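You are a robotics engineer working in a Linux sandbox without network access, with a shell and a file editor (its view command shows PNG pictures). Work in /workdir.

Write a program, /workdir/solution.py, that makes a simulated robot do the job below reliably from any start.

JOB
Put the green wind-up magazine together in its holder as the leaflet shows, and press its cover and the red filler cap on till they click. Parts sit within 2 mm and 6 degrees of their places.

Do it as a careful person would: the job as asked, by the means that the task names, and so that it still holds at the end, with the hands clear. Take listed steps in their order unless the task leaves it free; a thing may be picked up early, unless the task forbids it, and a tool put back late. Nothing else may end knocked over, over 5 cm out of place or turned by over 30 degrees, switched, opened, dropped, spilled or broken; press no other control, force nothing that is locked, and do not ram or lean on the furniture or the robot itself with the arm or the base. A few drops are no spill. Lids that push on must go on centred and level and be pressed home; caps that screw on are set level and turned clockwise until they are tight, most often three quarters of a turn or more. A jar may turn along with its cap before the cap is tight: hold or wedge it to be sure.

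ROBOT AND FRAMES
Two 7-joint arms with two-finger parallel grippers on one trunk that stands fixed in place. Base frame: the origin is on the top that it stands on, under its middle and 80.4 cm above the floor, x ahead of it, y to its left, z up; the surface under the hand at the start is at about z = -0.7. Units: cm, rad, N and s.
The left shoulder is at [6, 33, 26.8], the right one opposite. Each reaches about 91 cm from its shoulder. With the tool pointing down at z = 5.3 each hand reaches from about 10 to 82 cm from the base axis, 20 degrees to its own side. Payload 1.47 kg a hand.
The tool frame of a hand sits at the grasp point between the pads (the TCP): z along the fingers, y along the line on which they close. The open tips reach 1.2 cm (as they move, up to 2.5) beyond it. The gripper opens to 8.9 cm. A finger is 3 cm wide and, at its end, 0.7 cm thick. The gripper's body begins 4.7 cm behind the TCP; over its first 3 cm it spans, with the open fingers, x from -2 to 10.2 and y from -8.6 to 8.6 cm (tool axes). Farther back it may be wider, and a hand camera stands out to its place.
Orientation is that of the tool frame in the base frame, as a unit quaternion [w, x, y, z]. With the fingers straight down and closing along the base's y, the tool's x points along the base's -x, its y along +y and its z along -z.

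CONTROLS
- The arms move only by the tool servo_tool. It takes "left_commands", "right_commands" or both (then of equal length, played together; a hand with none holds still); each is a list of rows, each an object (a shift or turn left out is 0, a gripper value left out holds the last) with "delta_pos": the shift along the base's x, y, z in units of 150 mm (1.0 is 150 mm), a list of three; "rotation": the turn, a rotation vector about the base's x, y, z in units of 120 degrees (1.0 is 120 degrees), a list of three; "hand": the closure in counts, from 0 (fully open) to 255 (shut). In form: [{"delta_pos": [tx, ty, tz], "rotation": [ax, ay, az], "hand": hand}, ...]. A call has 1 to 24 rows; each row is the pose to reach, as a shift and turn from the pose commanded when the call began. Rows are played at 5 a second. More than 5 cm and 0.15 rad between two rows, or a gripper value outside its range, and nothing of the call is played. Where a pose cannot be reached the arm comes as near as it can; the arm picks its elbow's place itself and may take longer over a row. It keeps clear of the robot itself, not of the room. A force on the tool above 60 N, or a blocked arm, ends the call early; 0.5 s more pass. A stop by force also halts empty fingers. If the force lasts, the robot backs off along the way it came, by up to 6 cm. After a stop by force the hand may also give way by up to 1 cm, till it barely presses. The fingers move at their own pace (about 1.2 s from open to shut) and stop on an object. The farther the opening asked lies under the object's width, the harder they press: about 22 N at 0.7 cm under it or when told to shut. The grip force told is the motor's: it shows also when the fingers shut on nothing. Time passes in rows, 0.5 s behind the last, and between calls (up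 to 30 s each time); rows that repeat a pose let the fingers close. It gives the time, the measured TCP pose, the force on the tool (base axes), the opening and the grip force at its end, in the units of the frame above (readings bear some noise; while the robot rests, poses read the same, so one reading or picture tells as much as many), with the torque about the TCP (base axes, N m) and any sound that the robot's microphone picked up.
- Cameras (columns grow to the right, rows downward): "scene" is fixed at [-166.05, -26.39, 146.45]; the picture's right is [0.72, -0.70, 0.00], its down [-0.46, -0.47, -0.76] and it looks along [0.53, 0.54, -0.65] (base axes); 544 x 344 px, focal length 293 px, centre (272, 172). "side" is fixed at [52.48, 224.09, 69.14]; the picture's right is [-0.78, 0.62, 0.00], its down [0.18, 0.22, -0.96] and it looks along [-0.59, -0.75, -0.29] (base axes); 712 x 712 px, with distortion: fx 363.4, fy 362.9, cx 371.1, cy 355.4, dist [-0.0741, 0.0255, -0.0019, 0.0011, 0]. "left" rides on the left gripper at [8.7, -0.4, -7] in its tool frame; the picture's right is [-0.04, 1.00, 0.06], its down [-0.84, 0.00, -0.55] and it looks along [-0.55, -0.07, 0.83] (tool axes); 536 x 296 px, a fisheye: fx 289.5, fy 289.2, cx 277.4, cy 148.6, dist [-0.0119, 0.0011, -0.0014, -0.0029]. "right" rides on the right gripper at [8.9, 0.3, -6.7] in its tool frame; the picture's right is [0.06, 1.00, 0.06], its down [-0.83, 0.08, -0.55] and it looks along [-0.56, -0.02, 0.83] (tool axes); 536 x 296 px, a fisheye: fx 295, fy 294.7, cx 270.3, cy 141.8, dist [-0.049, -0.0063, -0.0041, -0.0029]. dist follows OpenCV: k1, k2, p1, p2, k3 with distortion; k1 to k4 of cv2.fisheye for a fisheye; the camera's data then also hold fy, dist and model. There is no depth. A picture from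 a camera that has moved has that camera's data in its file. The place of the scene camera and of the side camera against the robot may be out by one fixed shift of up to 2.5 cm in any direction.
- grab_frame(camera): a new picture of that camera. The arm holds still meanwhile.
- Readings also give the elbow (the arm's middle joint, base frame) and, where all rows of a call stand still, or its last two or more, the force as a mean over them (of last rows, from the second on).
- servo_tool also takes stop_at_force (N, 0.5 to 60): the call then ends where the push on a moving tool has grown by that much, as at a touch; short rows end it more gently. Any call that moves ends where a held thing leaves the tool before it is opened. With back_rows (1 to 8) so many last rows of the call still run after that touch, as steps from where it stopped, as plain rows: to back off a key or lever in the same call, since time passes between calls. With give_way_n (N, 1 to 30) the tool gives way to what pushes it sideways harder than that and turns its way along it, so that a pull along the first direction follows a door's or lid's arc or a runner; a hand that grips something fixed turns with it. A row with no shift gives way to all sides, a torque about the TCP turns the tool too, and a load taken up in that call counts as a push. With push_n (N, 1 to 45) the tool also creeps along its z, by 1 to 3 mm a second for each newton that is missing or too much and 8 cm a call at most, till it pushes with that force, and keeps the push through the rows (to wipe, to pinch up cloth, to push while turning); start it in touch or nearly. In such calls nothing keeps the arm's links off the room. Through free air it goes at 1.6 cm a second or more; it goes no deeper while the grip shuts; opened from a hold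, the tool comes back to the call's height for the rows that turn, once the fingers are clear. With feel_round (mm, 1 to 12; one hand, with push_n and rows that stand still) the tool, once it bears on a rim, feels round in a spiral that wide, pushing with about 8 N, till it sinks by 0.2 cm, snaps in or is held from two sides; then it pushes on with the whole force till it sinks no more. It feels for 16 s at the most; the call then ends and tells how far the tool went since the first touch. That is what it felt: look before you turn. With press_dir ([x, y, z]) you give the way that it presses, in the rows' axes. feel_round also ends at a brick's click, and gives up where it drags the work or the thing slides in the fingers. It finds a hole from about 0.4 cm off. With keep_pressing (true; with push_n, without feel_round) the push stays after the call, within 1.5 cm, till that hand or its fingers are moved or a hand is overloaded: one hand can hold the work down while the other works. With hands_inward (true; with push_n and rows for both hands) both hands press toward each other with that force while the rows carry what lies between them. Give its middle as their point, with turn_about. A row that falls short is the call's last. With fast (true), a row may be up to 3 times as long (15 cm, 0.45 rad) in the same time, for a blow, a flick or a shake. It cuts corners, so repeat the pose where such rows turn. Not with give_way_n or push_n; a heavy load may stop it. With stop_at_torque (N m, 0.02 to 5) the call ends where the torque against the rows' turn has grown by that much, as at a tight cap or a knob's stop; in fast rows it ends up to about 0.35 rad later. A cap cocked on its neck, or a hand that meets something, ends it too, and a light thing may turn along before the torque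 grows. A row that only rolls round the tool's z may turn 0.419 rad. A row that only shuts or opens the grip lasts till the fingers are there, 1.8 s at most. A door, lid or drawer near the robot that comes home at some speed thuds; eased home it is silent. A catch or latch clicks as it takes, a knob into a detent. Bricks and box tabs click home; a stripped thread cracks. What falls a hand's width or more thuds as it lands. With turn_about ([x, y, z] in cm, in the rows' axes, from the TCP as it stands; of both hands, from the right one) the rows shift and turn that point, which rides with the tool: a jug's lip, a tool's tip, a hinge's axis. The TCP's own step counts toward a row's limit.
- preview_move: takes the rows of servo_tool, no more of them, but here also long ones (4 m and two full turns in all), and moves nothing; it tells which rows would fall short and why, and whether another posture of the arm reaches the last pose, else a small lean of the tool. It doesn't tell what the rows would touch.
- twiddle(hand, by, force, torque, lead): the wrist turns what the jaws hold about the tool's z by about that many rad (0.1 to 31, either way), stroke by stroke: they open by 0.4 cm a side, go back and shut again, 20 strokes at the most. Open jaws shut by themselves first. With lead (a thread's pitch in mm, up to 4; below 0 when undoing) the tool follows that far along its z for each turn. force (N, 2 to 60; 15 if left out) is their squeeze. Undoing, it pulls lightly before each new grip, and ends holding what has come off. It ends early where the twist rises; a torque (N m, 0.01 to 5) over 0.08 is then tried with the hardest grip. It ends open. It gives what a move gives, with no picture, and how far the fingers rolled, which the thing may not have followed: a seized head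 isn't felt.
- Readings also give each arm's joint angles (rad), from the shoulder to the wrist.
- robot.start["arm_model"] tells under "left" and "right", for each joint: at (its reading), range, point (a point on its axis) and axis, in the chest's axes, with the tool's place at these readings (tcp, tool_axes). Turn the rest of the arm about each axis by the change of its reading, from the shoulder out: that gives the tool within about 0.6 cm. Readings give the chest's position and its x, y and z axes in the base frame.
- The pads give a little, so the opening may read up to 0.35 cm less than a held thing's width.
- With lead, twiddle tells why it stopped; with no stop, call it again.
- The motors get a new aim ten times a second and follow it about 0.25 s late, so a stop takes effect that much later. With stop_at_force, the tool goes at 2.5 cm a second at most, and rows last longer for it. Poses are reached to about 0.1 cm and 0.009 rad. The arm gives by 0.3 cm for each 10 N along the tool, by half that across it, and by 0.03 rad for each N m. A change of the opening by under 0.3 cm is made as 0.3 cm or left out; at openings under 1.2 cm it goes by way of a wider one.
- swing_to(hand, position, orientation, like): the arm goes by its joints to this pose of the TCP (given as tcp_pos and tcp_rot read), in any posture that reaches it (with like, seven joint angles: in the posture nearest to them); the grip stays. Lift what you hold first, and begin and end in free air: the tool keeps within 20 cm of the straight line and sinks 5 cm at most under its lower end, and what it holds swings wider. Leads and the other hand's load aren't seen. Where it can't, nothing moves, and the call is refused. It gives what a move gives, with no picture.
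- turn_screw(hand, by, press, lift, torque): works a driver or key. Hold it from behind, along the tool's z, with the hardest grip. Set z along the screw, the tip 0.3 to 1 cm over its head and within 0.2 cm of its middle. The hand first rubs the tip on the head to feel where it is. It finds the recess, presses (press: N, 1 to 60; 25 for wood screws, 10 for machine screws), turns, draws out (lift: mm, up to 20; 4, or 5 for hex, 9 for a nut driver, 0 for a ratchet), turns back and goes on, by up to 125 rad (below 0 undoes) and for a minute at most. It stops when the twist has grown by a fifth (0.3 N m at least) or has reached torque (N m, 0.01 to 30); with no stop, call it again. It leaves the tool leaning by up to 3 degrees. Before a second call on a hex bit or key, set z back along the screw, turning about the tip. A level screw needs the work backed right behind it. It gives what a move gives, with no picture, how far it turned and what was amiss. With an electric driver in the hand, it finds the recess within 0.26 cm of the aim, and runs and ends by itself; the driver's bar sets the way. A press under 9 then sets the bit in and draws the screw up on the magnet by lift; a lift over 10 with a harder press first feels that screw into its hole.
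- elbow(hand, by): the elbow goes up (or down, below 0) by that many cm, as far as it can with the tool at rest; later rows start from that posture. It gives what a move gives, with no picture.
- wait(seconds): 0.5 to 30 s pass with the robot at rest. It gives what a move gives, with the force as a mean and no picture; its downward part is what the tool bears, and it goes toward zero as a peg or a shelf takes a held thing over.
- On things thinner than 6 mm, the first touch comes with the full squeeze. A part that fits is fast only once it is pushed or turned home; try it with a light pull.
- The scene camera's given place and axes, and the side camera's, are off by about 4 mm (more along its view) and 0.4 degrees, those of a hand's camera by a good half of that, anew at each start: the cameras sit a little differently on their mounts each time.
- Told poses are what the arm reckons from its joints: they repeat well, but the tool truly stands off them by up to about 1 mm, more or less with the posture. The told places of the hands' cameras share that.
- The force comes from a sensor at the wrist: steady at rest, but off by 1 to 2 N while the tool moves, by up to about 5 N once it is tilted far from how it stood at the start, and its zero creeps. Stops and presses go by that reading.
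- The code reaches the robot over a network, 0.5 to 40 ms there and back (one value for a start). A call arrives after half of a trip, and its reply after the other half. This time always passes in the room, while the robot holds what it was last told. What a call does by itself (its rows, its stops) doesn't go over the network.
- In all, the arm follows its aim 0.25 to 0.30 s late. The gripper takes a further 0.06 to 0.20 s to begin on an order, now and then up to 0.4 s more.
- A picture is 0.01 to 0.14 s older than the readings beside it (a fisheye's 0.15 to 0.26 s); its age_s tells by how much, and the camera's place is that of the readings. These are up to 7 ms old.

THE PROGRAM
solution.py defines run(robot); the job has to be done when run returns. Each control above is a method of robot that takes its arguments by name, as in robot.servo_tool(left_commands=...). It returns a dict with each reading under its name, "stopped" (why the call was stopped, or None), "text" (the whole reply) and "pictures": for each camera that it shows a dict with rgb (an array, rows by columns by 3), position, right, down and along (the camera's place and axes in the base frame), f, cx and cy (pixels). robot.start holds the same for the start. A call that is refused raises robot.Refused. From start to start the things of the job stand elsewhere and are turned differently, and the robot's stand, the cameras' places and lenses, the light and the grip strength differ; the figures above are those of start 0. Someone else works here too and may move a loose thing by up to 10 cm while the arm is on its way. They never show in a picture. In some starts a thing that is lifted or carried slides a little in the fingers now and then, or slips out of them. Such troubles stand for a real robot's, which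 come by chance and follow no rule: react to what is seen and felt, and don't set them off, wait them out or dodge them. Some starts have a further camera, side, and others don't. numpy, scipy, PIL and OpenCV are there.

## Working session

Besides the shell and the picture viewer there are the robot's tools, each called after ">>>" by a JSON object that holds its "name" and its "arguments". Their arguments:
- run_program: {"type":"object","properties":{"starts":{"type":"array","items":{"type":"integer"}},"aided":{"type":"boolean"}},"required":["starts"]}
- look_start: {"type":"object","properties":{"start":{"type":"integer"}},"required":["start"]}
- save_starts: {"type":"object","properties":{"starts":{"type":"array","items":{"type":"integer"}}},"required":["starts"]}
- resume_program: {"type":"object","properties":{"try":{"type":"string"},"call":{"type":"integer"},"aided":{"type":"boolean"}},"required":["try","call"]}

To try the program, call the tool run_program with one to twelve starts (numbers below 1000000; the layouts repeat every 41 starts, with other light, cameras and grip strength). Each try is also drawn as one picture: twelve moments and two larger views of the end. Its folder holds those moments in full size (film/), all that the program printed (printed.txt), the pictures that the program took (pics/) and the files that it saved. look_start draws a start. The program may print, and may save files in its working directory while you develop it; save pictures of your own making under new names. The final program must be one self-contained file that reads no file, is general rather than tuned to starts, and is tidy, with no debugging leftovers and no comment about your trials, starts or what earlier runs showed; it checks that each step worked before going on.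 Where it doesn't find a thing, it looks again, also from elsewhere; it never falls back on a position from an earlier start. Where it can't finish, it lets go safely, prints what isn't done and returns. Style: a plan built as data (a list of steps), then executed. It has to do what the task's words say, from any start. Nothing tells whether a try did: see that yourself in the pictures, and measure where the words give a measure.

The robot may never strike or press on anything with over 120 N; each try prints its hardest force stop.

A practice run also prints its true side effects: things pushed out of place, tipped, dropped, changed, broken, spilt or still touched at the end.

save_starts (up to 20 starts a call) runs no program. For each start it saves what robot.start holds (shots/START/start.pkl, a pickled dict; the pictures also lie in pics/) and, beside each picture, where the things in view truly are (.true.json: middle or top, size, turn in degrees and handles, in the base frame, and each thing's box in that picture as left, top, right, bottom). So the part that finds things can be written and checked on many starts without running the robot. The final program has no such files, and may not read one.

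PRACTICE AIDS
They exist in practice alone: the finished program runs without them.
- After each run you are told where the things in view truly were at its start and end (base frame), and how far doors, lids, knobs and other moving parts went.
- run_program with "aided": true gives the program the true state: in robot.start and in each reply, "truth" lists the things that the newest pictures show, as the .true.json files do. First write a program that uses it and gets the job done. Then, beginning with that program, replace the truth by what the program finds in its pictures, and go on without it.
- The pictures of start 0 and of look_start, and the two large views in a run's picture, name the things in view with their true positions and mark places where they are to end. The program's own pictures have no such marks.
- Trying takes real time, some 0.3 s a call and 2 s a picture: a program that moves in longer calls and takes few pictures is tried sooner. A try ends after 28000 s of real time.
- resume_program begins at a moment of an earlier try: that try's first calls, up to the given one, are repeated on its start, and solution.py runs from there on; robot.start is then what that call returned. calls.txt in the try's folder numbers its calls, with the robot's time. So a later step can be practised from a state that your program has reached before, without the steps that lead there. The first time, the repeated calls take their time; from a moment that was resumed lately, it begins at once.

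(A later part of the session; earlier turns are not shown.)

```bash
cd /workdir && cat src/d_fit.py src/e_arm.py src/f_space.py
```

```text
# ---------------------------------------------------------------- measuring

def sample(image, pixels, interpolation=cv2.INTER_LINEAR):
    count = pixels.size // 2
    grid = np.resize(pixels.astype(np.float32), (count // 256 + 1, 256, 2))
    found = cv2.remap(image, grid, None, interpolation, borderMode=cv2.BORDER_REPLICATE)
    return found.reshape(-1, *image.shape[2:])[:count].reshape(pixels.shape[:-1] + image.shape[2:])


def edge_field(image, valid=...):
    """The direction across the edge at each pixel, as a doubled angle; about 1 long where the edge is clear."""
    slopes = cv2.Scharr(image, -1, 1, 0) + 1j * cv2.Scharr(image, -1, 0, 1)
    energy = (np.abs(slopes) ** 2).sum(2)
    field = (slopes ** 2).sum(2) / (energy + 8 * np.median(energy[valid]) + 0.1)
    return np.dstack([field.real, field.imag]).astype(np.float32)


def across_field(along):
    """What `edge_field` reads on edges that run in these directions."""
    x, y = unit(along).T
    return np.c_[y * y - x * x, -2 * x * y]


class View:
    """A picture of a hand camera, with the pose of the hand that took it."""

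    def __init__(self, picture, tool, opening, mount_error):
        self.picture, self.tool, self.opening, self.mount_error = picture, tool, opening, mount_error
        self.camera = Pose(np.array(picture["position"], float),
                           np.array([picture["right"], picture["down"], picture["along"]], float).T)
        colours = np.asarray(picture["rgb"], np.float32)
        self.image = cv2.GaussianBlur(colours / colours.mean(), (0, 0), 0.6)
        self.field = edge_field(self.image)
        self.open = np.pad(np.ones(np.subtract(colours.shape[:2], 10), np.uint8), 5)  # the pixels that count

    @property
    def eye(self):
        return self.camera.world(self.mount_error[:3])

    def project(self, points):
        lens = self.picture
        ray = (points - self.eye) @ (self.camera.axes @ turn(self.mount_error[3:]))
        off_axis = np.hypot(ray[..., 0], ray[..., 1]) + 1e-9
        angle = np.minimum(np.arctan2(off_axis, ray[..., 2]), 1.3)
        spread = angle * np.polyval([*lens["dist"][3::-1], 1], angle ** 2) / off_axis
        return ray[..., :2] * spread[..., None] * (lens["f"], lens["fy"]) + (lens["cx"], lens["cy"])

    def blot_out(self, spheres):
        for *centre, radius in spheres:
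            away = centre - self.eye
            ring = COMPASS @ np.linalg.svd(away[None])[2][1:]
            rays = unit(away) * np.sqrt(max(away @ away - radius ** 2, 1)) + radius * ring
            if (unit(rays) @ self.camera.axes[:, 2]).max() > 0.5:
                cv2.fillPoly(self.open, [self.project(self.eye + rays).astype(np.int32)], 0)

    def sees(self, points):
        """Which points are in the picture and not behind the fingers."""
        seen = sample(self.open, self.project(points), cv2.INTER_NEAREST) > 0
        seen &= unit(points - self.eye) @ self.camera.axes[:, 2] > 0.55
        points, eye = self.tool.local(points), self.tool.local(self.eye)
        half, end = self.opening / 2, tip_reach(self.opening)
        for side in (-1, 1):
            seen &= ~Box((-1.5, 1.5), (side * half, side * (half + 1.1)), (end - 5, end)).hides(points, eye, 0.2)
        return seen & ~Box((-1.5, 1.5), (-9, 9), (-15, end - 4.5)).hides(points, eye, 0.2)

    def visible_edges(self, thing, around):
        edges = thing.edges(self.eye)
        points = thing.world(edges[:, 0])
        seen = self.sees(points) & ~thing.hides(points, self.eye)
        for other in around:
            if other is not thing:
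                seen &= ~other.hides(points, self.eye, -0.015 if other.shape in (HOLDER, SHELL) else 0.1)
        return edges[seen]

    def trace(self, thing, edges):
        """The pixels of the edges, and what the edge field should read there."""
        pixels, ahead = (self.project(thing.world(edges[:, 0] + step * edges[:, 1])) for step in (0, 0.01))
        return pixels, across_field(ahead - pixels)

    def match(self, thing, edges, reach, tinted):
        """Searches across each edge; gives the pixels found, the directions searched and weights."""
        pixels, ahead, outside = self.project(thing.world(edges[:, :1] + edges * [[0], [0.01], [0.01]])).swapaxes(0, 1)
        along = unit(ahead - pixels)
        across = along[:, ::-1] * (1, -1)
        across *= np.where(((outside - pixels) * across).sum(1) < 0, -1, 1)[:, None]
        steps = np.arange(-reach - 1.5, reach + 1.6, 0.5)
        lines = pixels[:, None] + steps[:, None] * across[:, None]
        colours = np.mean([sample(self.image, lines + side * along[:, None], cv2.INTER_CUBIC)
                           for side in (-1.2, 0, 1.2)], axis=0)
        if tinted:
            tint = ndimage.gaussian_filter1d(np.log(colours.clip(0) + 0.03) @ thing.shape.tint, 1.5, axis=1)
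            slope = (tint[:, :-2] - tint[:, 2:]).clip(0)
        else:
            level = np.linalg.norm(colours.mean(1), axis=1, keepdims=True) + 0.1
            slope = np.linalg.norm(colours[:, 2:] - colours[:, :-2], axis=2) / level
        steps, triples = steps[2:-2], np.array([slope[:, :-2], slope[:, 1:-1], slope[:, 2:]])
        peaks = triples[1] * (triples.argmax(0) == 1) * np.exp(-(steps / reach) ** 2)
        best = peaks.argmax(1)
        before, peak, after = triples[:, np.arange(len(best)), best]
        offset = steps[best] + (0.25 * (after - before) / (2 * peak - before - after + 1e-9)).clip(-0.25, 0.25)
        return pixels + offset[:, None] * across, across, peaks.any(1) * peak ** 2 / (peak ** 2 + 0.05 ** 2)


def fit(views, things, unknowns, reaches, around=(), tinted=False):
    """Adjusts the unknowns (array, index, doubt) till the things' edges lie on those in the pictures.

    `reaches` are the search widths of the rounds in pixels. Gives the share of the edges that agree.
    """
    def values():
        return np.array([array[index] for array, index, _ in unknowns])

    def misses():
        return np.concatenate([((view.project(thing.world(points)) - pixels) * across).sum(1)
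                               for view, thing, points, pixels, across, _ in matches])

    first, trust = values(), np.array([doubt for _, _, doubt in unknowns]) ** -2.0
    for reach in reaches:
        matches = []
        for view, thing in product(views, things):
            edges = view.visible_edges(thing, {*things, *around})
            edges = edges[edges[:, 2].any(1)] if tinted else edges
            if len(edges):
                matches.append((view, thing, edges[:, 0], *view.match(thing, edges, reach, tinted)))
        if not matches:
            return 0.0
        strength, miss, slopes = np.concatenate([match[-1] for match in matches]), misses(), []
        for array, index, _ in unknowns:
            array[index] += 1e-5
            slopes.append((misses() - miss) / 1e-5)
            array[index] -= 1e-5
        slopes, step = np.array(slopes), np.zeros(len(unknowns))
        for _ in range(8):
            weighted = slopes * strength / (1 + ((miss + step @ slopes) / (0.3 * reach)) ** 2) ** 2
            step = -np.linalg.solve(weighted @ slopes.T + np.diag(trust), weighted @ miss + (values() - first) * trust)
        for (array, index, _), change in zip(unknowns, step):
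            array[index] += change
    return float(np.mean(strength * (np.abs(miss + step @ slopes) < 0.7)))


def support(views, thing, around):
    """How well the pictures' edges run along the thing's: up to 1, and about 0 where it is not."""
    votes = [np.zeros(5)]
    for view in views:
        edges = view.visible_edges(thing, around)
        if len(edges):
            pixels, across = view.trace(thing, edges)
            votes.append((sample(view.field, pixels) * across).sum(1))
    return float(np.concatenate(votes).mean())


def measure(views, part, around, reaches=(12, 8, 5, 3, 2, 1.5)):
    """Refines the place of a part that lies level at about the height it is given."""
    unknowns = part.free(1, X, Y) + part.free(0.03, Z) + part.free(0.2, YAW) * (part.shape.turns < ROUND)
    if part.shape.tint and len(reaches) > 3:
        fit(views, [part], unknowns, reaches[:-2], around, tinted=True)
        reaches = reaches[-3:]
    fit(views, [part], unknowns, reaches, around)


def refine(views, part, around):
    """Measures a part from several first guesses, since its upper and lower edges may be taken for each other."""
    along = np.cross(views[-1].tool.axes[:, 1], UP)
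    trials = [part.moved_to(part.pose.shifted(shift * along)) for shift in (0, -0.2, 0.2, -0.4, 0.4)]
    for trial in trials:
        measure(views, trial, around, (3, 2, 1.5))
    part.state[:] = max(trials, key=lambda trial: support(views, trial, around)).state
# ---------------------------------------------------------------- arms

WRIST_LENGTH = 24.7


def beads(start, end, radius, count):
    """Spheres (x, y, z, radius) in a row."""
    return np.c_[np.linspace(start, end, count), np.full(count, radius)]


def gap_between(first, second):
    apart = np.linalg.norm(first[:, None, :3] - second[None, :, :3], axis=2)
    return (apart - first[:, None, 3] - second[None, :, 3]).min()


POLE = np.vstack([beads([-2, 0, 12], [-15, 0, 70], 2.4, 20), beads([-12, -4, 79], [-12, 4, 79], 6.5, 3)])
# The robot's mast with its foot and bracket: all that it may hide from a camera, and what the arms keep away from.
MAST = np.vstack([beads([0, 0, 1], [0, 0, 6], 5.0, 3), beads([-8, 0, 10], [4.0, 0, 10], 3.4, 6), POLE])
MAST_CORE = np.vstack([beads([0, 0, 1], [0, 0, 6], 3.2, 3), beads([-8, 0, 10], [3.0, 0, 10], 0.8, 8), POLE])


def hand_spheres(pose, opening):
    """The gripper above its finger tips, with its camera and the box opposite."""
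    rows = [beads([8.9, 0, -7.6], [9.6, 0, -8.6], 2.3, 2), beads([8, 0, -10], [4, 0, -13], 1.6, 3)]
    for side in (-1, 1):
        finger, end = side * opening / 2, tip_reach(opening)
        rows += [beads([0, side * 1.8, -8.5], [0, side * 1.0, -14], 3.8, 3),
                 beads([-4.6, side, -9.5], [-4.6, side, -13], 2.2, 2),
                 beads([0, finger + side * 0.4, end - 4], [0, finger + side * 2.6, end - 7.5], 1.8, 3)]
    spheres = np.vstack(rows)
    spheres[:, :3] = pose.world(spheres[:, :3])
    return spheres


class Arm:
    """One arm: its kinematics and its plain moves. `readings` is shared with the other arm."""

    def __init__(self, robot, side, readings):
        self.robot, self.side, self.readings = robot, side, readings
        self.model = {key: np.array(value, float) for key, value in robot.start["arm_model"][side].items()}
        self.chest = np.array(readings["chest position"], float)
        self.shoulder = self.model["point"][0] + self.chest
        self.aim, self.parking = self.pose, self.joints
        picture = robot.start["pictures"][side]
        self.lens = self.pose.local(np.array(picture["position"]))
        self.sight = np.array(picture["along"]) @ self.pose.axes
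        self.mount_error = np.zeros(6)
        self.clicks, self.barred = 0, []

    @property
    def pose(self):
        axes = Rotation.from_quat(np.roll(self.readings[self.side + "_tcp_rot"], -1)).as_matrix()
        return Pose(np.array(self.readings[self.side + "_tcp_pos"], float), axes)

    @property
    def joints(self):
        return np.array(self.readings[self.side + "_joint angles"], float)

    @property
    def opening(self):
        return self.readings[self.side + "_opening"]

    def chain(self, joints):
        """The joints' points and axes, and the tool's pose."""
        spin, shift, points, axes = np.eye(3), self.chest, [], []
        for point, axis, angle in zip(self.model["point"], self.model["axis"], joints - self.model["at"]):
            points.append(spin @ point + shift)
            axes.append(spin @ axis)
            spin = spin @ turn(axis * angle)
            shift = points[-1] - spin @ point
        tool = Pose(spin @ self.model["tcp"] + shift, spin @ self.model["tool_axes"].T)
        return np.array(points), np.array(axes), tool

    def polar(self, pose):
        """The wrist's radius and bearing about the shoulder; the tool's height, twist and pitch."""
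        wrist = pose.world(-WRIST_LENGTH * UP) - self.shoulder
        bearing = np.arctan2(wrist[1], wrist[0])
        heading = np.arctan2(pose.axes[0, 1], -pose.axes[1, 1])
        return np.array([np.hypot(*wrist[:2]), bearing, pose.position[2], wrap(heading - bearing),
                         np.arctan2(pose.axes[2, 0], -pose.axes[2, 2])])

    def from_polar(self, radius, bearing, height, twist, pitch):
        axes = tool_axes(bearing + twist, pitch)
        wrist = self.shoulder + radius * np.array([np.cos(bearing), np.sin(bearing), 0])
        return Pose(wrist + WRIST_LENGTH * axes[:, 2], axes).at_height(height)

    def posture(self, pose):
        """The joint angles that reach the pose with the elbow up, or None."""
        if not 19 < np.linalg.norm(pose.world(-WRIST_LENGTH * UP) - self.shoulder) < 71.5:
            return None
        if any(pose.apart(barred) < 2 for barred in self.barred):
            return None
        _, bearing, _, twist, _ = self.polar(pose)
        first, last = np.sign(self.model["axis"][[0, 6], 2])
        joints = np.array([first * bearing, -0.1, 0, 2.1, 0, 1.14, last * twist])
        ease = np.array([1, 1, 0.1, 1, 1, 1, 1])
        for _ in range(30):
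            points, axes, tool = self.chain(joints)
            miss = np.r_[(pose.position - tool.position) / 30, turn_between(tool.axes, pose.axes)]
            if np.abs(miss).max() < 2e-3:
                low, high = self.model["range"].T
                return joints if np.all((joints > low + 0.06) & (joints < high - 0.06)) else None
            slope = np.c_[np.cross(axes, tool.position - points) / 30, axes].T
            step = ease * (slope.T @ np.linalg.solve(slope * ease @ slope.T + 1e-3 * np.eye(6), miss))
            joints = joints + step / max(1, np.abs(step).max() / 0.4)
        return None

    def pedestal(self):
        foot = np.r_[self.shoulder[:2], 0]
        return np.vstack([beads(foot - UP, foot, 6.3, 1), beads(foot + 3 * UP, foot + 15 * UP, 5.0, 5),
                          beads(foot + 19 * UP, foot, 6.0, 1), beads(self.shoulder, foot, 10.0, 1)])

    def links(self, joints):
        """Spheres round the upper arm, and round the forearm and wrist."""
        points, axes, tool = self.chain(joints)
        bend = points[4] + axes[4] * ((points[3] - points[4]) @ axes[4])
        upper = np.vstack([beads(points[1], points[2], 7.0, 6)[1:], beads(points[3], bend, 7.5, 2)])
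        lower = np.vstack([beads(bend, points[4], 5.5, 7), beads(points[4] - 3 * axes[5], points[4] + 3 * axes[5], 5.5, 2),
                           beads(tool.world(-WRIST_LENGTH * UP), tool.world(-17 * UP), 4.6, 3)])
        return upper, lower

    def body(self, joints):
        return np.vstack([*self.links(joints), hand_spheres(self.chain(joints)[2], FULL_OPENING)])

    def silhouette(self, joints):
        """Spheres that cover all of it but the hand in a picture."""
        return np.vstack([self.pedestal(), np.vstack(self.links(joints)) + (0, 0, 0, 1.5)])

    def looking_at(self, target, distance, heading, slant):
        """The pose in which the camera aims at the target, `slant` off the vertical."""
        axes = tool_axes(heading, np.arctan2(-self.sight[0], self.sight[2]) - slant)
        return Pose(target - axes @ (self.lens + distance * self.sight), axes)

    def _note(self, reply, aim):
        """Takes in a reply; True if the move went all the way."""
        self.readings.update(reply)
        self.clicks += any(sound in str(reply.get("heard")) for sound in ("snap", "click"))
        fell_short = "out of reach" in reply["text"]
        if fell_short and aim:
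            self.barred.append(aim)
        whole = not (reply["stopped"] or fell_short)
        self.aim = aim if whole and aim else self.pose
        return whole

    def _rows(self, pose, stride, rests, opening=None):
        shift, spin = pose.position - self.aim.position, turn_between(self.aim.axes, pose.axes)
        count = int(max(np.linalg.norm(shift) / stride, np.linalg.norm(spin) / 0.13)) + 1
        count = min(count, 24 - rests)
        grip = {} if opening is None else {"hand": float(np.clip(255 * (1 - opening / FULL_OPENING), 0, 255))}
        shares = [step / count for step in range(1, count + 1)] + [1.0] * rests
        return {self.side + "_commands": [{"delta_pos": (shift * share / 15).tolist(),
                                           "rotation": (spin * share / np.radians(120)).tolist(), **grip}
                                          for share in shares]}

    def can_slide(self, pose):
        return "fall short" not in self.robot.preview_move(**self._rows(pose, 4.0, 0))["text"]

    def slide(self, pose, stride=3.0, rests=1, opening=None, **options):
        """Moves in a straight line."""
        reply = self.robot.servo_tool(**self._rows(pose, stride, rests, opening), **options)
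        return self._note(reply, None if "push_n" in options else pose)

    def lower(self, goal, beyond, slack=0.3):
        """Goes down through the goal till it touches, twice if it stops short; gives the height left over the goal."""
        opening = self.opening
        for _ in range(2):
            self.slide(goal.shifted(-beyond * UP), 0.15, stop_at_force=3.5)
            if self.pose.position[2] < goal.position[2] + slack or self.opening < opening - 0.3:
                break
        return self.pose.position[2] - goal.position[2]

    def rise(self, height, stride=2.0):
        """Goes straight up, if the TCP is under that height."""
        if self.aim.position[2] < height - 0.1:
            self.slide(self.aim.at_height(height), stride)

    def set_opening(self, opening):
        if abs(opening - self.opening) > 0.1:
            self.slide(self.aim, opening=opening, rests=2)

    def swing(self, pose, joints, halvings=3):
        """Moves by the joints; short stretches on which that is refused are made in a straight line."""
        orientation = np.roll(Rotation.from_matrix(pose.axes).as_quat(), 1)
        try:
            return self._note(self.robot.swing_to(hand=self.side, position=pose.position.tolist(),
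                                                  orientation=orientation.tolist(), like=joints.tolist()), pose)
        except self.robot.Refused:
            if pose.apart(self.aim) < 14:
                arrived = self.can_slide(pose) and self.slide(pose, stop_at_force=10)
            else:
                middle = (self.joints + joints) / 2
                arrived = halvings > 0 and all(self.swing(*stop, halvings - 1)
                                               for stop in ((self.chain(middle)[2], middle), (pose, joints)))
        if not arrived:
            self.barred.append(pose)
        return arrived

    def rest(self):
        self._note(self.robot.wait(seconds=0.5), self.aim)

    def look(self):
        self.rest()
        picture = self.robot.grab_frame(camera=self.side)["pictures"][self.side]
        return View(picture, self.pose, self.opening, self.mount_error)
# ---------------------------------------------------------------- free space

GRID_CORNER, GRID_SHAPE = np.array([-40, -100, 0]), (140, 220, 46)
TALLEST = 30
AMPLE = 2.5


def tip_spheres(pose, opening):
    half, end = opening / 2 + 0.4, tip_reach(opening) - 0.4
    spheres = np.vstack([beads([-1.1, side * half, end - up], [1.1, side * half, end - up], 0.45 + 0.1 * up, 4)
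                         for side in (-1, 1) for up in (0, 0.8, 2)])
    spheres[:, :3] = pose.world(spheres[:, :3])
    return spheres


class Space:
    """Where the arms may go: inside a convex fence, above what stands on the bench and clear of the robot."""

    def __init__(self, arms):
        self.arms, self.fence = arms, np.zeros(len(COMPASS))
        self.posts = np.vstack([MAST, *map(Arm.pedestal, arms)])
        self.feet = np.array([np.zeros(2), *[arm.shoulder[:2] for arm in arms]])
        for arm in arms:
            self.allow(np.vstack([arm.body(arm.joints), MAST, [*arm.shoulder, 13]]))
        self.set_relief(np.full(GRID_SHAPE[:2], TALLEST), 0.0)

    def other(self, arm):
        return self.arms[arm is self.arms[0]]

    def allow(self, spheres):
        self.fence = np.maximum(self.fence, (spheres[:, :2] @ COMPASS.T + spheres[:, 3:]).max(0))

    def set_relief(self, heights, bench):
        self.heights, self.corner = heights, GRID_CORNER + bench * UP
        solid = np.arange(GRID_SHAPE[2]) <= heights[..., None]
        self.distance = ndimage.distance_transform_edt(~solid) - (ndimage.distance_transform_edt(solid) - 1).clip(0)

    def height_at(self, point):
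        return ndimage.map_coordinates(self.heights, (point - self.corner)[:2, None], order=0, mode="nearest")[0]

    def above_relief(self, spheres):
        """The gap to the relief. As that overstates things, gaps under 1 cm only shrink toward 0."""
        cells = (spheres[:, :3] - self.corner).T
        gap = (ndimage.map_coordinates(self.distance, cells, order=1, mode="nearest") - spheres[:, 3]).min()
        return gap if gap > 1 else 2 / (3 - gap)

    def room(self, arm, postures, opening, load=None):
        """About the least gap that the arm leaves in these postures while the other arm is parked.

        With `load` (points in the tool's frame), these and the finger tips must clear the relief too.
        """
        other, pedestal, least = self.other(arm), arm.pedestal(), np.inf
        fixed = np.vstack([MAST_CORE, other.pedestal(), other.body(other.parking)])
        for joints in postures:
            tool = arm.chain(joints)[2]
            upper, lower = arm.links(joints)
            hand, tips = hand_spheres(tool, opening), tip_spheres(tool, opening)
            outer, whole = np.vstack([lower[4:], hand]), np.vstack([upper, lower, hand])
            if load is not None:
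                tips = np.vstack([tips, np.c_[tool.world(load), np.zeros(len(load))]])
                outer = np.vstack([outer, tips])
            inside = (self.fence - whole[:, :2] @ COMPASS.T - whole[:, 3:]).min()
            # Less the margins that the robot keeps from itself, and more once it has turned moves down.
            spare = min(gap_between(whole, fixed) - 2 - 0.2 * len(arm.barred[:4]), gap_between(hand, pedestal) - 2,
                        gap_between(lower[4:], pedestal) + 0.5, gap_between(tips, self.posts) - 0.6)
            least = min(least, AMPLE + 2 * inside, self.above_relief(outer), 0.7 + min(spare, 2 * spare))
        return least

    def sight_gap(self, arm, pose, target):
        """By how much the camera's line of sight to the target passes the robot's posts."""
        return gap_between(beads(pose.world(arm.lens), target + UP, 0, 16), self.posts)

    def room_at(self, arm, poses, opening, load=None):
        postures = []
        for pose in poses:
            postures.append(arm.posture(pose))
            if postures[-1] is None:
                return -np.inf
        return self.room(arm, postures, opening, load)

    def route(self, arm, goal, load):
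        """The lowest way to the goal that leaves ample room, else the roomiest: its room and its stops."""
        start, end = arm.polar(arm.aim), arm.polar(goal)
        wanted = min(self.room(arm, [arm.joints], arm.opening, load), self.room_at(arm, [goal], arm.opening, load))
        wanted = min(AMPLE, wanted - 0.12 * abs(wanted) - 0.02)
        best = -np.inf, []
        for height, bulge in product(np.arange(min(start[2], end[2]), 60, 5), (0, 7, -7, 15, -15)):
            hops = int(max(np.max(np.abs(end - start) / (9, 1.0, np.inf, 7, 0.35)), abs(bulge) / 4)) + 1
            shares = np.linspace(0, 1, hops + 1)
            path = start + shares[:, None] * (end - start)
            path[:, 0] += bulge * np.sin(np.pi * shares)
            path[:, 2] = path[:, 2].clip(height)
            poses = [arm.aim.at_height(height)][:int(height > start[2] + 0.2)]
            poses += [arm.from_polar(*place) for place in path[1:-1]]
            poses += [goal.at_height(height)][:int(height > end[2] + 0.2)] + [goal]
            postures = [arm.posture(pose) for pose in poses]
            if any(joints is None for joints in postures):
                continue
            room = np.inf
            for before, after in zip([arm.joints, *postures], postures):
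                count = int(np.max(np.abs(after - before) * (12, 10, 6, 8, 4, 5, 2.5))) + 2
                room = min(room, self.room(arm, np.linspace(before, after, count)[1:], arm.opening, load))
                if room < best[0]:
                    break
            if room > best[0] + 0.03:
                best = room, list(zip(poses, postures))
            if best[0] >= wanted:
                break
        return best
```

```bash
cd /workdir && cat src/g_find.py
```

```text
# ---------------------------------------------------------------- finding things

OPPONENTS = np.array([[1, -1, 0], [0, 1, -1], [1 / 3, 1 / 3, 1 / 3]], np.float32).T
FAINT, FAIR, CLEAR = 0.12, 0.3, 0.42  # merits of a sighting


def ground_grid(centre, half, cell, height):
    """Points of a level square, x along the first index."""
    steps = np.arange(-half, half + cell / 2, cell)
    return np.stack(np.meshgrid(centre[0] + steps, centre[1] + steps, [height], indexing="ij"), -1)[:, :, 0]


def frame_kernel(yaw, cell, outer, inner=(0, 0)):
    """Averages over a turned rectangle, less an inner one; both are given by their half sides."""
    points = np.abs(ground_grid((0, 0), cell * np.ceil(np.hypot(*outer) / cell), cell, 0) @ turn(yaw * UP))[..., :2]
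    inside = np.all(points < outer, axis=-1) & ~np.all(points < inner, axis=-1)
    return (inside / inside.sum()).astype(np.float32)


def outline_score(field, outline, yaw, scale):
    """At each cell, how well an edge field shows the outline, turned and scaled to cells."""
    points, along = (outline[:, :2] @ turn(-yaw * UP))[..., :2].swapaxes(0, 1)
    cells = np.round(points * scale).astype(int)
    half = np.abs(cells).max()
    kernel = np.zeros((2 * half + 1, 2 * half + 1, 2), np.float32)
    np.add.at(kernel, tuple(cells.T + half), across_field(along[:, ::-1]) / len(cells))
    return sum(cv2.filter2D(field[..., k], -1, kernel[..., k], borderType=cv2.BORDER_CONSTANT) for k in (0, 1))


def off_colour(colours, shape):
    return np.abs(colours - colours.clip(*np.array(shape.colour).T)) @ (2, 1.5, 1)


def in_holder(holder):
    shell = Thing(SHELL, holder.position)
    shell.state = holder.state
    return shell


class Overview:
    """A view from high above the bench, with the pixels that show the bare top."""
    SPAN = 36  # how far to either side of the camera it is searched

    def __init__(self, view, robot_spheres):
        self.view = view
        view.blot_out(robot_spheres)
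        colours = np.log(cv2.GaussianBlur(view.image, (0, 0), 1.2) + 0.1)
        slope = np.linalg.norm(np.gradient(colours, axis=(0, 1)), axis=(0, 3))
        smooth = ndimage.binary_erosion(slope < 0.025 + 2.5 * np.percentile(slope, 25), iterations=2, border_value=1)
        lit = smooth & (view.image.mean(2) > 0.25)
        middle = lit & (view.open > 0)
        middle[:, :120] = middle[:, -120:] = False
        colours = cv2.GaussianBlur(np.log(view.image + 0.03) @ OPPONENTS, (0, 0), 2.3)
        self.colour = np.median(colours[middle if middle.any() else ...].reshape(-1, 3), axis=0)
        self.chroma = np.linalg.norm((colours - self.colour)[..., :2], axis=2)
        patches = ndimage.label(lit & (self.chroma < 0.15))[0]
        areas = np.bincount(patches.ravel(), weights=patches.ravel() > 0)
        self.bare = ndimage.binary_dilation(areas[patches] > 0.2 * areas.max(), iterations=3).astype(np.uint8)

    def shows(self, points):
        return self.view.sees(points) & np.all(abs(points - self.view.eye)[:, :2] < self.SPAN - 3, axis=1)

    def colours_at(self, points):
        """Log red/green, green/blue and brightness, less those of the bench."""
        return np.log(sample(cv2.blur(self.view.image, (5, 5)), self.view.project(points)) + 0.03) @ OPPONENTS - self.colour

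    def from_above(self, height, cell):
        """A level grid under the camera, and on it: what is seen, colours, edges and the share of bare bench near by."""
        grid = ground_grid(self.view.eye, self.SPAN, cell, height)
        pixels, seen = self.view.project(grid), self.view.sees(grid)
        image = sample(self.view.image, pixels)
        field = cv2.GaussianBlur(edge_field(image, seen if seen.any() else ...), (0, 0), 0.6) * seen[..., None]
        bare, weight = (cv2.blur(mask.astype(np.float32), (36, 36))
                        for mask in (sample(self.bare, pixels) * seen, seen))
        return grid, seen, np.log(image + 0.03) @ OPPONENTS - self.colour, field, bare / (weight + 1e-3)

    def spot_holder(self, level):
        """Looks for a green oblong in a frame of wood."""
        cell = 0.4
        grid, seen, colours, _, _ = self.from_above(level + 1.2, cell)
        red, yellow = colours[..., 0].clip(-0.3, 0.35) * seen, (colours @ (0.3, 1, 0)).clip(0, 0.3) * seen
        best, holder = 0.11, None
        for yaw in np.radians(np.arange(-180, 0, 3)):
            inside, frame = frame_kernel(yaw, cell, (8.3, 2.8)), frame_kernel(yaw, cell, (10.6, 4.4), (8.7, 3.1))
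            outside = frame_kernel(yaw, cell, (12.5, 6.2), (11.3, 5.0))
            score = np.minimum(cv2.filter2D(red, -1, frame) - cv2.filter2D(red, -1, inside),
                               1.5 * (cv2.filter2D(yellow, -1, inside) - cv2.filter2D(yellow, -1, outside)))
            score *= cv2.filter2D(yellow, -1, frame) > 0.14
            if score.max() > best:
                best, holder = score.max(), Thing(HOLDER, grid.reshape(-1, 3)[score.argmax()] - 0.3 * UP, yaw)
        if holder:
            fit([self.view], [holder, in_holder(holder)], holder.free(2, X, Y) + holder.free(0.1, YAW, SCALE),
                (8, 6, 4, 3), tinted=True)
        return holder

    def spot_part(self, like):
        """The best few places that show the outline and colour of a part which lies as high as `like`."""
        shape, body = like.shape, like.shape.solids[0]
        cell = 0.4 if shape is COVER else 0.2
        solids = shape.solids[:2] if shape.turns == ROUND else [body]
        yaws = [0.0] if shape.turns == ROUND else np.arange(0, np.pi, 1.5 * cell / body.high[0])
        scores = 0
        for solid in solids[::-1]:
            grid, seen, colours, field, bare = self.from_above(round(like.world(solid.high)[2], 1), cell)
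            outline = solid.edges(500 * UP, 0.5 * cell)
            scores += np.array([outline_score(field, outline, yaw, like.state[SCALE] / cell) for yaw in yaws])
        colours = cv2.GaussianBlur(colours, (0, 0), 0.5 * body.high[1] / cell)
        setting = bare.clip(0, 0.35) - 0.35 - off_colour(colours, shape)
        merit = (scores.max(0) / len(solids) + setting) * seen
        peaks = np.argwhere((merit == ndimage.maximum_filter(merit, 15)) & (merit > 0.15))
        return [(merit[i, j], setting[i, j],
                 Thing(shape, np.r_[grid[i, j, :2], like.state[Z]], yaws[scores[:, i, j].argmax()], like.size))
                for i, j in sorted(peaks, key=lambda peak: -merit[tuple(peak)])[:12]]


def find_part(overviews, like, others, doubt):
    """The part at the place, not taken by another thing, that the pictures bear out best, with its merit.

    `doubt(place)` counts against a place; from 1 on it rules the place out. If `like` was clearly seen, its place is favoured.
    """
    spots = sorted((spot for overview in overviews for spot in overview.spot_part(like)), key=lambda spot: -spot[0])
    if like.merit > CLEAR:
        spots.insert(0, (like.merit, 0.15, like))
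    tried = []
    for _, setting, part in spots:
        if len(tried) >= (10 if any(merit > CLEAR for merit, _ in tried) else 40):
            break
        if doubt(part.position) >= 1 or any(other.covers(part.position) for other in others):
            continue
        if any(np.linalg.norm(part.position - thing.position) < 0.35 for _, thing in tried if thing is not like):
            continue
        supports = []
        for view in (overview.view for overview in overviews):
            if view.sees(part.position[None] + UP).all():
                trial = part.moved_to(part.pose)
                measure([view], trial, others, (3, 2, 1.5))
                supports.append(support([view], trial, others))
        supports = sorted(supports)[len(supports) // 3:]
        tried.append((setting - doubt(part.position) + sum(supports) / (len(supports) + 0.25), part))
    return max(tried, key=lambda entry: entry[0], default=(0.0, None))


def lies_among(views, like, middles):
    """The part in each of its lies and headings, at that of the close-set middles which suits it best; each with a score."""
    shape, centre = like.shape, middles.mean(0)
    fields = [cv2.GaussianBlur(view.field * view.open[..., None], (0, 0), 1.2) for view in views]
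    shifts = [view.project(middles) - view.project(centre) for view in views]
    headings = np.linspace(0, 2 * np.pi, int(8 + 6 * shape.solids[0].high[0]), endpoint=False)
    for tilt, heading in product(shape.tilts, headings):
        if shape.turns == ROUND and heading and not tilt % np.pi:
            continue
        part = like.moved_to(Pose(centre, turn(heading * UP) @ turn([tilt, 0, 0])))
        part.state[:3] += centre - part.middle
        scores = 0
        for view, field, shift in zip(views, fields, shifts):
            edges = part.edges(view.eye, 3 * shape.spacing)
            pixels, across = view.trace(part, edges[~part.hides(part.world(edges[:, 0]), view.eye)])
            scores += np.tensordot(sample(field, pixels + shift[:, None]), across) / len(pixels)
        part.state[:3] += middles[scores.argmax()] - centre
        yield scores.max(), tilt, part


def best_lie(overviews, like, middles, around):
    """The part as the pictures bear it out best, lying in any way with its middle near one of these; with its support."""
    views, guesses = [overview.view for overview in overviews], []
    off = np.median([off_colour(overview.colours_at(middles), like.shape) for overview in overviews], axis=0)
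    middles = middles[(off < 0.25) & ~np.any([other.hides(middles, views[0].eye, 0.4) for other in around], axis=0)]
    tiles = middles[:, :2] // 6
    for tile in np.unique(tiles, axis=0):
        guesses += lies_among(views, like, middles[(tiles == tile).all(1)])
    guesses.sort(key=lambda guess: -guess[0])
    parts = [part for lie in like.shape.tilts for _, _, part in [guess for guess in guesses if guess[1] == lie][:5]]
    for part in parts:
        unknowns = part.free(0.3, X, Y, Z) + part.free(0.2, ROLL, NOD) + part.free(0.2, YAW) * (part.shape.turns < ROUND)
        fit(views, [part], unknowns, (6, 5, 4, 3, 2, 1.5), around)
    return max(((support(views, part, around) - 0.03 * part.toppled, part) for part in parts),
               key=lambda entry: entry[0], default=(0.0, like))


def right_way_round(views, part, around):
    """The part as it is or turned end for end, whichever the pictures bear out better."""
    def merit(trial):
        total = 0.0
        for view in views:
            measure([view], trial, around)
            total += support([view], trial, around)
        return total

    return max((part.moved_to(part.pose.turned(angle)) for angle in (0, np.pi)), key=merit)


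def calibrate(views, holder, unknowns, around=()):
    """Fits those unknowns of the holder together with the errors in the cameras' mountings."""
    things = [holder, in_holder(holder)]
    for error in {id(view.mount_error): view.mount_error for view in views}.values():
        unknowns = unknowns + [(error, index, 0.2 if index < 3 else 0.004) for index in range(6)]
    fit(views, things, unknowns, (14, 10, 7, 5, 3, 2), around, tinted=True)
    return fit(views, things, unknowns, (3, 2, 2, 1.5, 1.5), around)


class Relief:
    """What else stands round the holder: space through which the bench or the kit has been seen is empty."""

    def __init__(self, holder, feet):
        ground = np.indices((*GRID_SHAPE[:2], 1))[..., 0].transpose(1, 2, 0) + GRID_CORNER
        self.near = np.all(np.abs(holder.pose.local(ground)) < (62, 40, 50), axis=-1)
        self.ground, self.from_foot = ground[self.near], np.abs(ground[:, :, None, :2] - feet).max(3).min(2)
        self.seen, self.empty, self.pale = np.zeros((3, *self.near.shape, TALLEST + 1), np.uint16)

    def carve(self, overview, level, kit):
        view, bare = overview.view, overview.bare.copy()
        for thing in kit:
            outline = thing.world(thing.edges(view.eye, 1.0)[:, 0])
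            if view.sees(outline).any():
                outline = cv2.convexHull(view.project(outline).astype(np.int32))
                cv2.polylines(cv2.fillConvexPoly(bare, outline, 1), [outline], True, 1, 10)
        for layer in range(TALLEST + 1):
            points = self.ground + (level + layer) * UP
            visible, pixels = view.sees(points), view.project(points)
            self.seen[self.near, layer] += visible
            self.empty[self.near, layer] += visible * sample(bare, pixels, cv2.INTER_NEAREST)
            self.pale[self.near, layer] += visible & (sample(overview.chroma, pixels) < 0.3)

    def heights(self):
        """Leaves out the robot's own feet, and the ground near them that it hides from every view."""
        solid, tops = self.empty == 0, np.arange(1, TALLEST + 2)
        standing = np.logical_and.accumulate(solid, axis=2).sum(2)
        standing[(self.from_foot < 22) & (self.seen[..., 0] == 0)] = 0
        # Of a clear bottle only the coloured cap shows, which seems to float and is narrower than the bottle.
        caps = ndimage.binary_opening(solid & (self.seen > 1) & (self.pale == 0) & (tops < 19), np.ones((2, 2, 2)))
        caps = (caps * tops).max(2)
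        bottles = ndimage.grey_dilation(caps * (caps > standing + 5), 5)
        return ndimage.grey_opening(np.max([standing, caps, bottles], axis=0) * (self.from_foot > 9), 2)
```

```bash
cd /workdir && cat src/h_bench.py
```

```text
# ---------------------------------------------------------------- moving about and looking

NO_LOAD = np.zeros((0, 3))
SURVEY_HEIGHT = 46
ALL_ROUND = np.radians([0, 180, 25, -25, 155, -155, 55, -55, 125, -125, 90, -90])
# Corners of the zone round the holder that the arms may use: along the bench, and toward the wall behind it.
WORK_ZONE = np.array([(side * x, y, 0) for side in (-1, 1) for x, y in ((64, -58), (66, 0), (55, 26), (20, 33))])
# The plainest last, when the places of the others are taken.
PARTS = (COVER, TUBE, CAP, IDLER, WHEEL, FEED, DRUM, BALLAST)
# The hand leans over the magazine only where the arm is cramped: pitches, and the most room that each counts for.
LEANS = {0: np.inf, 0.12: 1.2, -0.12: 1.2, 0.22: 1.05, -0.22: 1.05, 0.35: 0.9, -0.35: 0.9}


def tips_on(point, axes):
    """The tool's pose with the shut fingers on the point; if they lean, with their lower corner."""
    corner = np.clip(-10 * axes[2, 0], -1.2, 1.2)
    return Pose(point + 0.25 * abs(axes[2, 0]) * UP - axes @ (corner, 0, tip_reach(0)), axes)


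class Bench:
    """The two arms, of which one works while the other is parked, and what they know of the bench."""

    def __init__(self, robot):
        readings = dict(robot.start)
        self.arms = [Arm(robot, side, readings) for side in ("right", "left")]
        self.space = Space(self.arms)
        self.working = None
        self.holder = self.shell = self.relief = None
        self.holder_for = {}  # the holder's state as each calibrated arm measures it
        self.too_far = None   # an arm that cannot look at the holder from enough sides to work in it
        self.overviews = []   # not yet taken into the relief
        self.refuted = []     # sightings that a close look did not bear out
        self.upset = set()    # shapes that may have toppled
        self.surveys = self.setbacks = 0
        self.loose, self.fitted = {}, {}

    @property
    def things(self):
        return [self.holder, self.shell, *self.loose.values(), *self.fitted.values()]

    @property
    def level(self):
        """The height of the bench top, on which the robot stands too."""
        return self.holder.world(-PLATE * UP)[2] if self.holder else -0.5

    def others(self, shape):
        return [thing for thing in self.things if thing.shape is not shape]

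    def travel(self, arm, goal, load=NO_LOAD, least=-1.0):
        """Takes the hand to the goal; False if there is no way with that much room."""
        if self.working not in (None, arm):
            idle = self.working
            if not self.travel(idle, idle.chain(idle.parking)[2]):
                return False
            self.working = None
        room, stops = self.space.route(arm, goal, load)
        if room >= least:
            self.working = arm
            if all(arm.swing(pose, joints) for pose, joints in stops):
                return True
        arm.barred.append(goal)
        return False

    def park(self, arm, work):
        """Moves the arm high up, away from the place of work and as far to its own side as it may go."""
        side, places = np.sign(arm.shoulder[1]), []
        for radius, outward, twist in product((26, 33, 40), np.linspace(-0.6, 1.5, 8), (-2, 0, 2)):
            pose = arm.from_polar(radius, side * outward, 56, twist, 0)
            if self.space.room_at(arm, [pose], FULL_OPENING) >= AMPLE:
                merit = np.hypot(*(pose.position - work)[:2]) + 10 * outward - abs(twist - arm.polar(arm.aim)[3])
                places.append((merit, pose))
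        for _, pose in sorted(places, key=lambda place: -place[0])[:12]:
            if self.travel(arm, pose, least=0):
                break
        arm.parking, self.working = arm.joints, None

    def choose(self, offers, arms=()):
        """Of `offers(arm)`, each (room, choice), the first with ample room or else the roomiest, with its arm.

        The working arm is preferred.
        """
        best = -np.inf, None, None
        for arm in sorted(arms or self.arms, key=lambda arm: arm is not self.working):
            handicap = 0.2 * abs(best[0]) if best[1] else 0.0
            for room, choice in offers(arm):
                if min(room, AMPLE) > best[0] + handicap:
                    best, handicap = (room, arm, choice), 0.01
                if best[0] >= AMPLE:
                    return best
        return best

    def view(self, target, distances, slants, headings):
        """A picture of the target from the first of these places that leaves room, or None."""
        def offers(arm):
            for distance, heading in product(distances, headings):
                pose = arm.looking_at(target, distance, heading, slant)
                if self.space.sight_gap(arm, pose, target) > 1.5:
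                    yield self.space.room_at(arm, [pose], FULL_OPENING, NO_LOAD), pose

        for slant in slants:
            for _ in range(3):
                room, arm, pose = self.choose(offers)
                if room < 1:
                    break
                if self.travel(arm, pose):
                    arm.set_opening(FULL_OPENING)
                    return Overview(arm.look(), np.vstack([MAST, *[each.silhouette(each.joints) for each in self.arms]]))
        return None

    def overview(self, spot, heading, distances=(SURVEY_HEIGHT,)):
        """Adds a picture from above the spot, if possible with the hand at that heading; None if out of reach."""
        overview = self.view(np.r_[spot[:2], self.level], distances, (0, 0.25, 0.5), heading + ALL_ROUND)
        if overview:
            self.overviews.append(overview)
        return overview

    def find_holder(self):
        """Searches the bench ahead, and trusts a sighting once a picture from right above bears it out."""
        ahead = np.array([24.0, 6.0, 0.0])
        for arm in self.arms:
            arm.rise(TALLEST + 8, 3.0)
            arm.parking = arm.joints
        self.park(self.arms[1], ahead)
        for offset in ((0, 0, 0), (0, 24, 0), (0, -18, 0), (12, 8, 0), (-8, 0, 0), (4, 42, 0)):
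            spot = ahead + offset
            for _ in range(3):
                overview = self.overview(spot, np.pi)
                holder = overview and overview.spot_holder(self.level)
                if not holder:
                    break
                if np.linalg.norm(holder.position - spot) < 9 and support([overview.view], holder, [in_holder(holder)]) > 0.3:
                    self.holder, self.shell = holder, in_holder(holder)
                    return
                spot = holder.position
        raise Trouble("the holder with the green shell was not found")

    def make_room(self):
        zone = WORK_ZONE * np.sign(self.holder.pose.axes[0, 1])
        self.space.allow(np.c_[self.holder.pose.world(zone), np.zeros(len(zone))])
        for arm in sorted(self.arms, key=lambda arm: arm is not self.working):
            self.park(arm, self.holder.position)

    def unseen_spots(self):
        """Spots round the holder that none of the overviews shows, those amid the largest patch first."""
        grid = ground_grid((0, 0), 36, 2, 0).reshape(-1, 3)
        spots = self.holder.pose.at_height(self.level + 1).world(grid[(np.hypot(*grid.T[:2]) < 35) & (abs(grid[:, 1]) < 21)])
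        spots = spots[~np.any([overview.shows(spots) for overview in self.overviews], axis=0)]
        spots = [spot for spot in spots if gap_between(beads(spot, spot, 0, 1), self.space.posts) > 2]
        return sorted(spots, key=lambda spot: -np.sum(np.linalg.norm(spots - spot, axis=1) < 7))

    def survey(self):
        """Finds the loose parts and what else stands round the holder. Each survey looks from other places."""
        aside = COMPASS[19 * self.surveys % len(COMPASS)] * 7 * bool(self.surveys)
        heading = self.holder.state[YAW] + np.pi / 2 + self.surveys
        for spot in ((0, -12), (26, -8), (24, 13), (0, 13), (-26, 13), (-28, -8)):
            self.overview(self.holder.pose.world(np.r_[spot + aside, 0]), heading)
        if not self.overviews:
            raise Trouble("no hand can look at the bench")
        for _ in range(4):
            any(self.overview(spot, heading, (SURVEY_HEIGHT, 36)) for spot in self.unseen_spots()[2::5])
        if not self.surveys:
            calibrate([overview.view for overview in self.overviews], self.holder,
                      self.holder.free(1, X, Y, Z) + self.holder.free(0.05, YAW, SCALE))
            self.relief = Relief(self.holder, self.space.feet)
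        # Every third survey starts afresh, in case one part has been taken for another.
        self.loose = {shape: part for shape, part in self.loose.items() if part.merit > CLEAR and self.surveys % 3}
        for shape in PARTS:
            if shape not in self.fitted and shape not in self.loose:
                self.recognise(shape, self.holder.position, 45, FAINT)
        self.carve()
        self.surveys += 1

    def recognise(self, shape, centre, radius, needed):
        """Notes where the part lies on the bench, if the overviews show it with the needed merit; gives the merit."""
        def doubt(place):
            if np.linalg.norm(place - centre) > radius:
                return 1.0
            towering = self.surveys > 0 and self.space.height_at(place) > 15
            # The corners of the arms' foot plates look like the weight.
            on_plate = shape is BALLAST and np.all(abs(place[:2] - self.space.feet[1:]) < (8.5, 7), axis=1).any()
            refuted = [wrong.shape is shape and np.linalg.norm(wrong.position - place) < 1.5 for wrong in self.refuted]
            return 0.25 * sum([towering, on_plate, *refuted])

        last = self.loose.pop(shape, Thing(shape, centre))
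        like = Thing(shape, last.pose.at_height(self.level).position, last.state[YAW], self.holder.size, last.merit)
        merit, part = find_part(self.overviews, like, self.others(shape), doubt)
        if merit > needed:
            self.loose[shape], part.merit = part, merit
        return merit

    def carve(self):
        kit = [self.holder, *[part for part in self.loose.values() if part.merit > CLEAR]]
        while self.overviews:
            self.relief.carve(self.overviews.pop(), self.level, kit)
        self.space.set_relief(self.relief.heights(), self.level)

    def perched(self, pose):
        return pose.position[2] > self.level + 0.3 or pose.axes[2, 2] < 0.995

    def locate(self, shape):
        """Finds the part afresh near its last known place; a lost one by a new survey, or else on the holder."""
        needed = FAIR
        if shape not in self.loose:
            self.survey()
            needed = FAINT
        last, merit = self.loose.get(shape, Thing(shape, self.holder.position, self.holder.state[YAW], self.holder.size)), 0.0
        heading = self.holder.state[YAW] + np.pi / 2 + self.setbacks * np.pi
        for quarter, distances in ((0, (30, 38, SURVEY_HEIGHT)), (np.pi / 2, (38, SURVEY_HEIGHT))):
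            if merit < CLEAR or shape in self.upset:
                self.overview(last.position, heading + quarter, distances)
                merit = self.recognise(shape, last.position, 15, needed)
        views = [overview.view for overview in self.overviews]
        if views and (shape in self.upset or merit < FAIR or (merit < CLEAR and self.holder.covers(last.position, 4))):
            self.examine(self.loose[shape] if merit > CLEAR else last, max(0.25, merit - 0.15))
        self.carve()
        if shape not in self.loose:
            if needed == FAINT:
                self.refuted.clear()
            raise Trouble(f"the {shape.name} was not found")
        if shape.turns == 1 and not self.perched(self.loose[shape].pose):
            self.orient(self.loose[shape], views[-1])
        return self.loose[shape]

    def examine(self, last, needed):
        """Looks from three sides for a part that may have toppled, or may lie on the holder or in the magazine."""
        middles = np.vstack([ground_grid(last.position, 11, 0.3, self.level + height).reshape(-1, 3)
                             for height in np.arange(0.6, 5, 0.35)])
        over_holder = np.all(abs(self.holder.local(middles)[:, :2]) < HOLDER.solids[0].high[:2], axis=1)
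        middles, around = middles[over_holder | (middles[:, 2] < self.level + 1.9)], self.others(last.shape)
        target = best_lie(self.overviews, last, middles, around)[1].middle
        sides = [self.view(target, (20, 27), (0.5, 0.25), self.holder.state[YAW] + side + ALL_ROUND[[0, 2, 3, 6, 7]])
                 for side in (1.2, 3.3, 5.1)]
        merit, part = best_lie([*self.overviews, *filter(None, sides)], last, middles, around)
        if merit > needed:
            self.loose[last.shape] = part

    def orient(self, part, view):
        """Tells the part's two ends apart, with the help of a picture from its side."""
        side = self.view(part.position + UP, (19, 26, 34), (0.55, 0.3), part.state[YAW] + np.pi / 2 + ALL_ROUND)
        self.loose[part.shape] = right_way_round([view, side.view] if side else [view], part, self.others(part.shape))

    def free_places(self, part, angles=ALL_ROUND):
        """The part at places on the bench near the holder where it has 2.5 cm to spare all round, the nearest first."""
        spots = [self.holder.pose.world(np.array([x, y, 0.0])) for x, y in product(range(-21, 22, 7), (-14, -10, 0, 10, 14))]
        others = np.vstack([self.space.posts, *[other.spheres() for other in self.others(part.shape)]])
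        for spot in sorted(spots, key=lambda spot: np.linalg.norm(spot - part.position)):
            if any(other.covers(spot) for other in self.others(part.shape)):
                continue
            for angle in angles:
                there = part.moved_to(Pose(spot, self.holder.pose.axes).at_height(self.level).turned(angle))
                if gap_between(there.spheres(), others) > 2.5 and self.space.above_relief(there.spheres() + (0, 0, 3, 0)) > 2.9:
                    yield there

    def hover(self, arm, points):
        """Takes the finger tips to 3 cm over the first of the points at which there is room; gives that point."""
        def offers(arm):
            headings = sorted(self.holder.state[YAW] + ALL_ROUND, key=lambda heading: -np.sum(tool_axes(heading) * arm.aim.axes))
            for (pitch, worth), point, heading in product(LEANS.items(), points, headings):
                poses = [tips_on(point + height * UP, tool_axes(heading, pitch)) for height in (3, 0)]
                yield min(worth, self.space.room_at(arm, poses, arm.opening)), (point, poses[0])

        for _ in range(3):
            _, _, choice = self.choose(offers, [arm])
            if choice and self.travel(arm, choice[1]):
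                return choice[0]
        raise Trouble(f"the {arm.side} hand found no way to the holder")

    def touch(self, arm, point, tolerance):
        """Lowers the shut fingers onto the point; gives how much higher than that they met something."""
        goal = tips_on(point, arm.aim.axes)
        arm.slide(goal.shifted(2.2 * UP))
        arm.set_opening(0)
        return arm.lower(goal, tolerance, tolerance)

    def feel(self, arm, points):
        """How much higher one of the points is felt than it was seen."""
        point = self.hover(arm, points)
        higher = self.touch(arm, point, 0.8)
        arm.rise(point[2] + 7)
        if abs(higher) > 0.7:
            raise Trouble("the work was not felt at the height at which it was seen")
        return higher

    def calibration_views(self, arm):
        """Pictures of the holder from far and from near, in directions that differ as much as there is room for."""
        def roomy(distance, slants):
            poses = [arm.looking_at(self.holder.position, distance, heading, slant)
                     for heading, slant in product(np.radians(np.arange(0, 360, 20)), slants)]
            return [pose for pose in poses if self.space.room_at(arm, [pose], FULL_OPENING, NO_LOAD) >= 2]

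        near = roomy(19, (-0.05, 0.55))
        if len(near) < 8:
            near += roomy(27, (0.55, 0.8))
        chosen = near[:1]
        while len(chosen) < min(6, len(near)):
            chosen.append(max(near, key=lambda pose: min(
                np.linalg.norm((pose.axes - other.axes) * [[1], [1], [2.5]]) for other in chosen)))
        chosen.sort(key=lambda pose: arm.polar(pose)[3])
        chosen[:0] = sorted(roomy(38, (0, 0.3)), key=lambda pose: arm.polar(pose)[3])[:1]
        arm.set_opening(FULL_OPENING)
        return [arm.look() for pose in chosen if self.travel(arm, pose, least=1.0)]

    def calibrate(self, arm):
        """Measures the holder, and the mounting of the arm's camera: the ground plan by sight and heights by touch."""
        if arm in self.holder_for:
            self.holder.state[:] = self.holder_for[arm]
            return
        views, around, first = self.calibration_views(arm), self.things[2:], not self.holder_for
        holder = self.holder.moved_to(self.holder.pose)
        plan = holder.free(1, X, Y) + holder.free(0.05, YAW) + holder.free(0.05, SCALE) * first
        heights = holder.free(1, Z) + holder.free(0.05, STRETCH) * first
        if len(views) < 3 or calibrate(views, holder, plan + heights, around) < 0.25:
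            self.too_far = arm
            raise Trouble(f"the {arm.side} camera could not be calibrated on the holder")
        if first and support(views, in_holder(holder), around) < support(
                views, in_holder(holder.moved_to(holder.pose.turned(np.pi))), around):
            holder.state[YAW] += np.pi
        self.holder.state[:] = holder.state
        higher = self.feel(arm, [there.position for there in self.free_places(Thing(FINGER_TIPS, holder.position), [0])])
        if first:
            pins = holder.world(np.c_[PINS, np.full(len(PINS), PIN_TOP)])
            holder.state[STRETCH] += (self.feel(arm, pins[[1, 0]]) - higher) / (PIN_TOP + PLATE)
        holder.state[Z] = self.level + higher + PLATE * holder.state[STRETCH]
        calibrate(views, holder, plan, around)
        self.holder.state[:] = self.holder_for[arm] = holder.state
```

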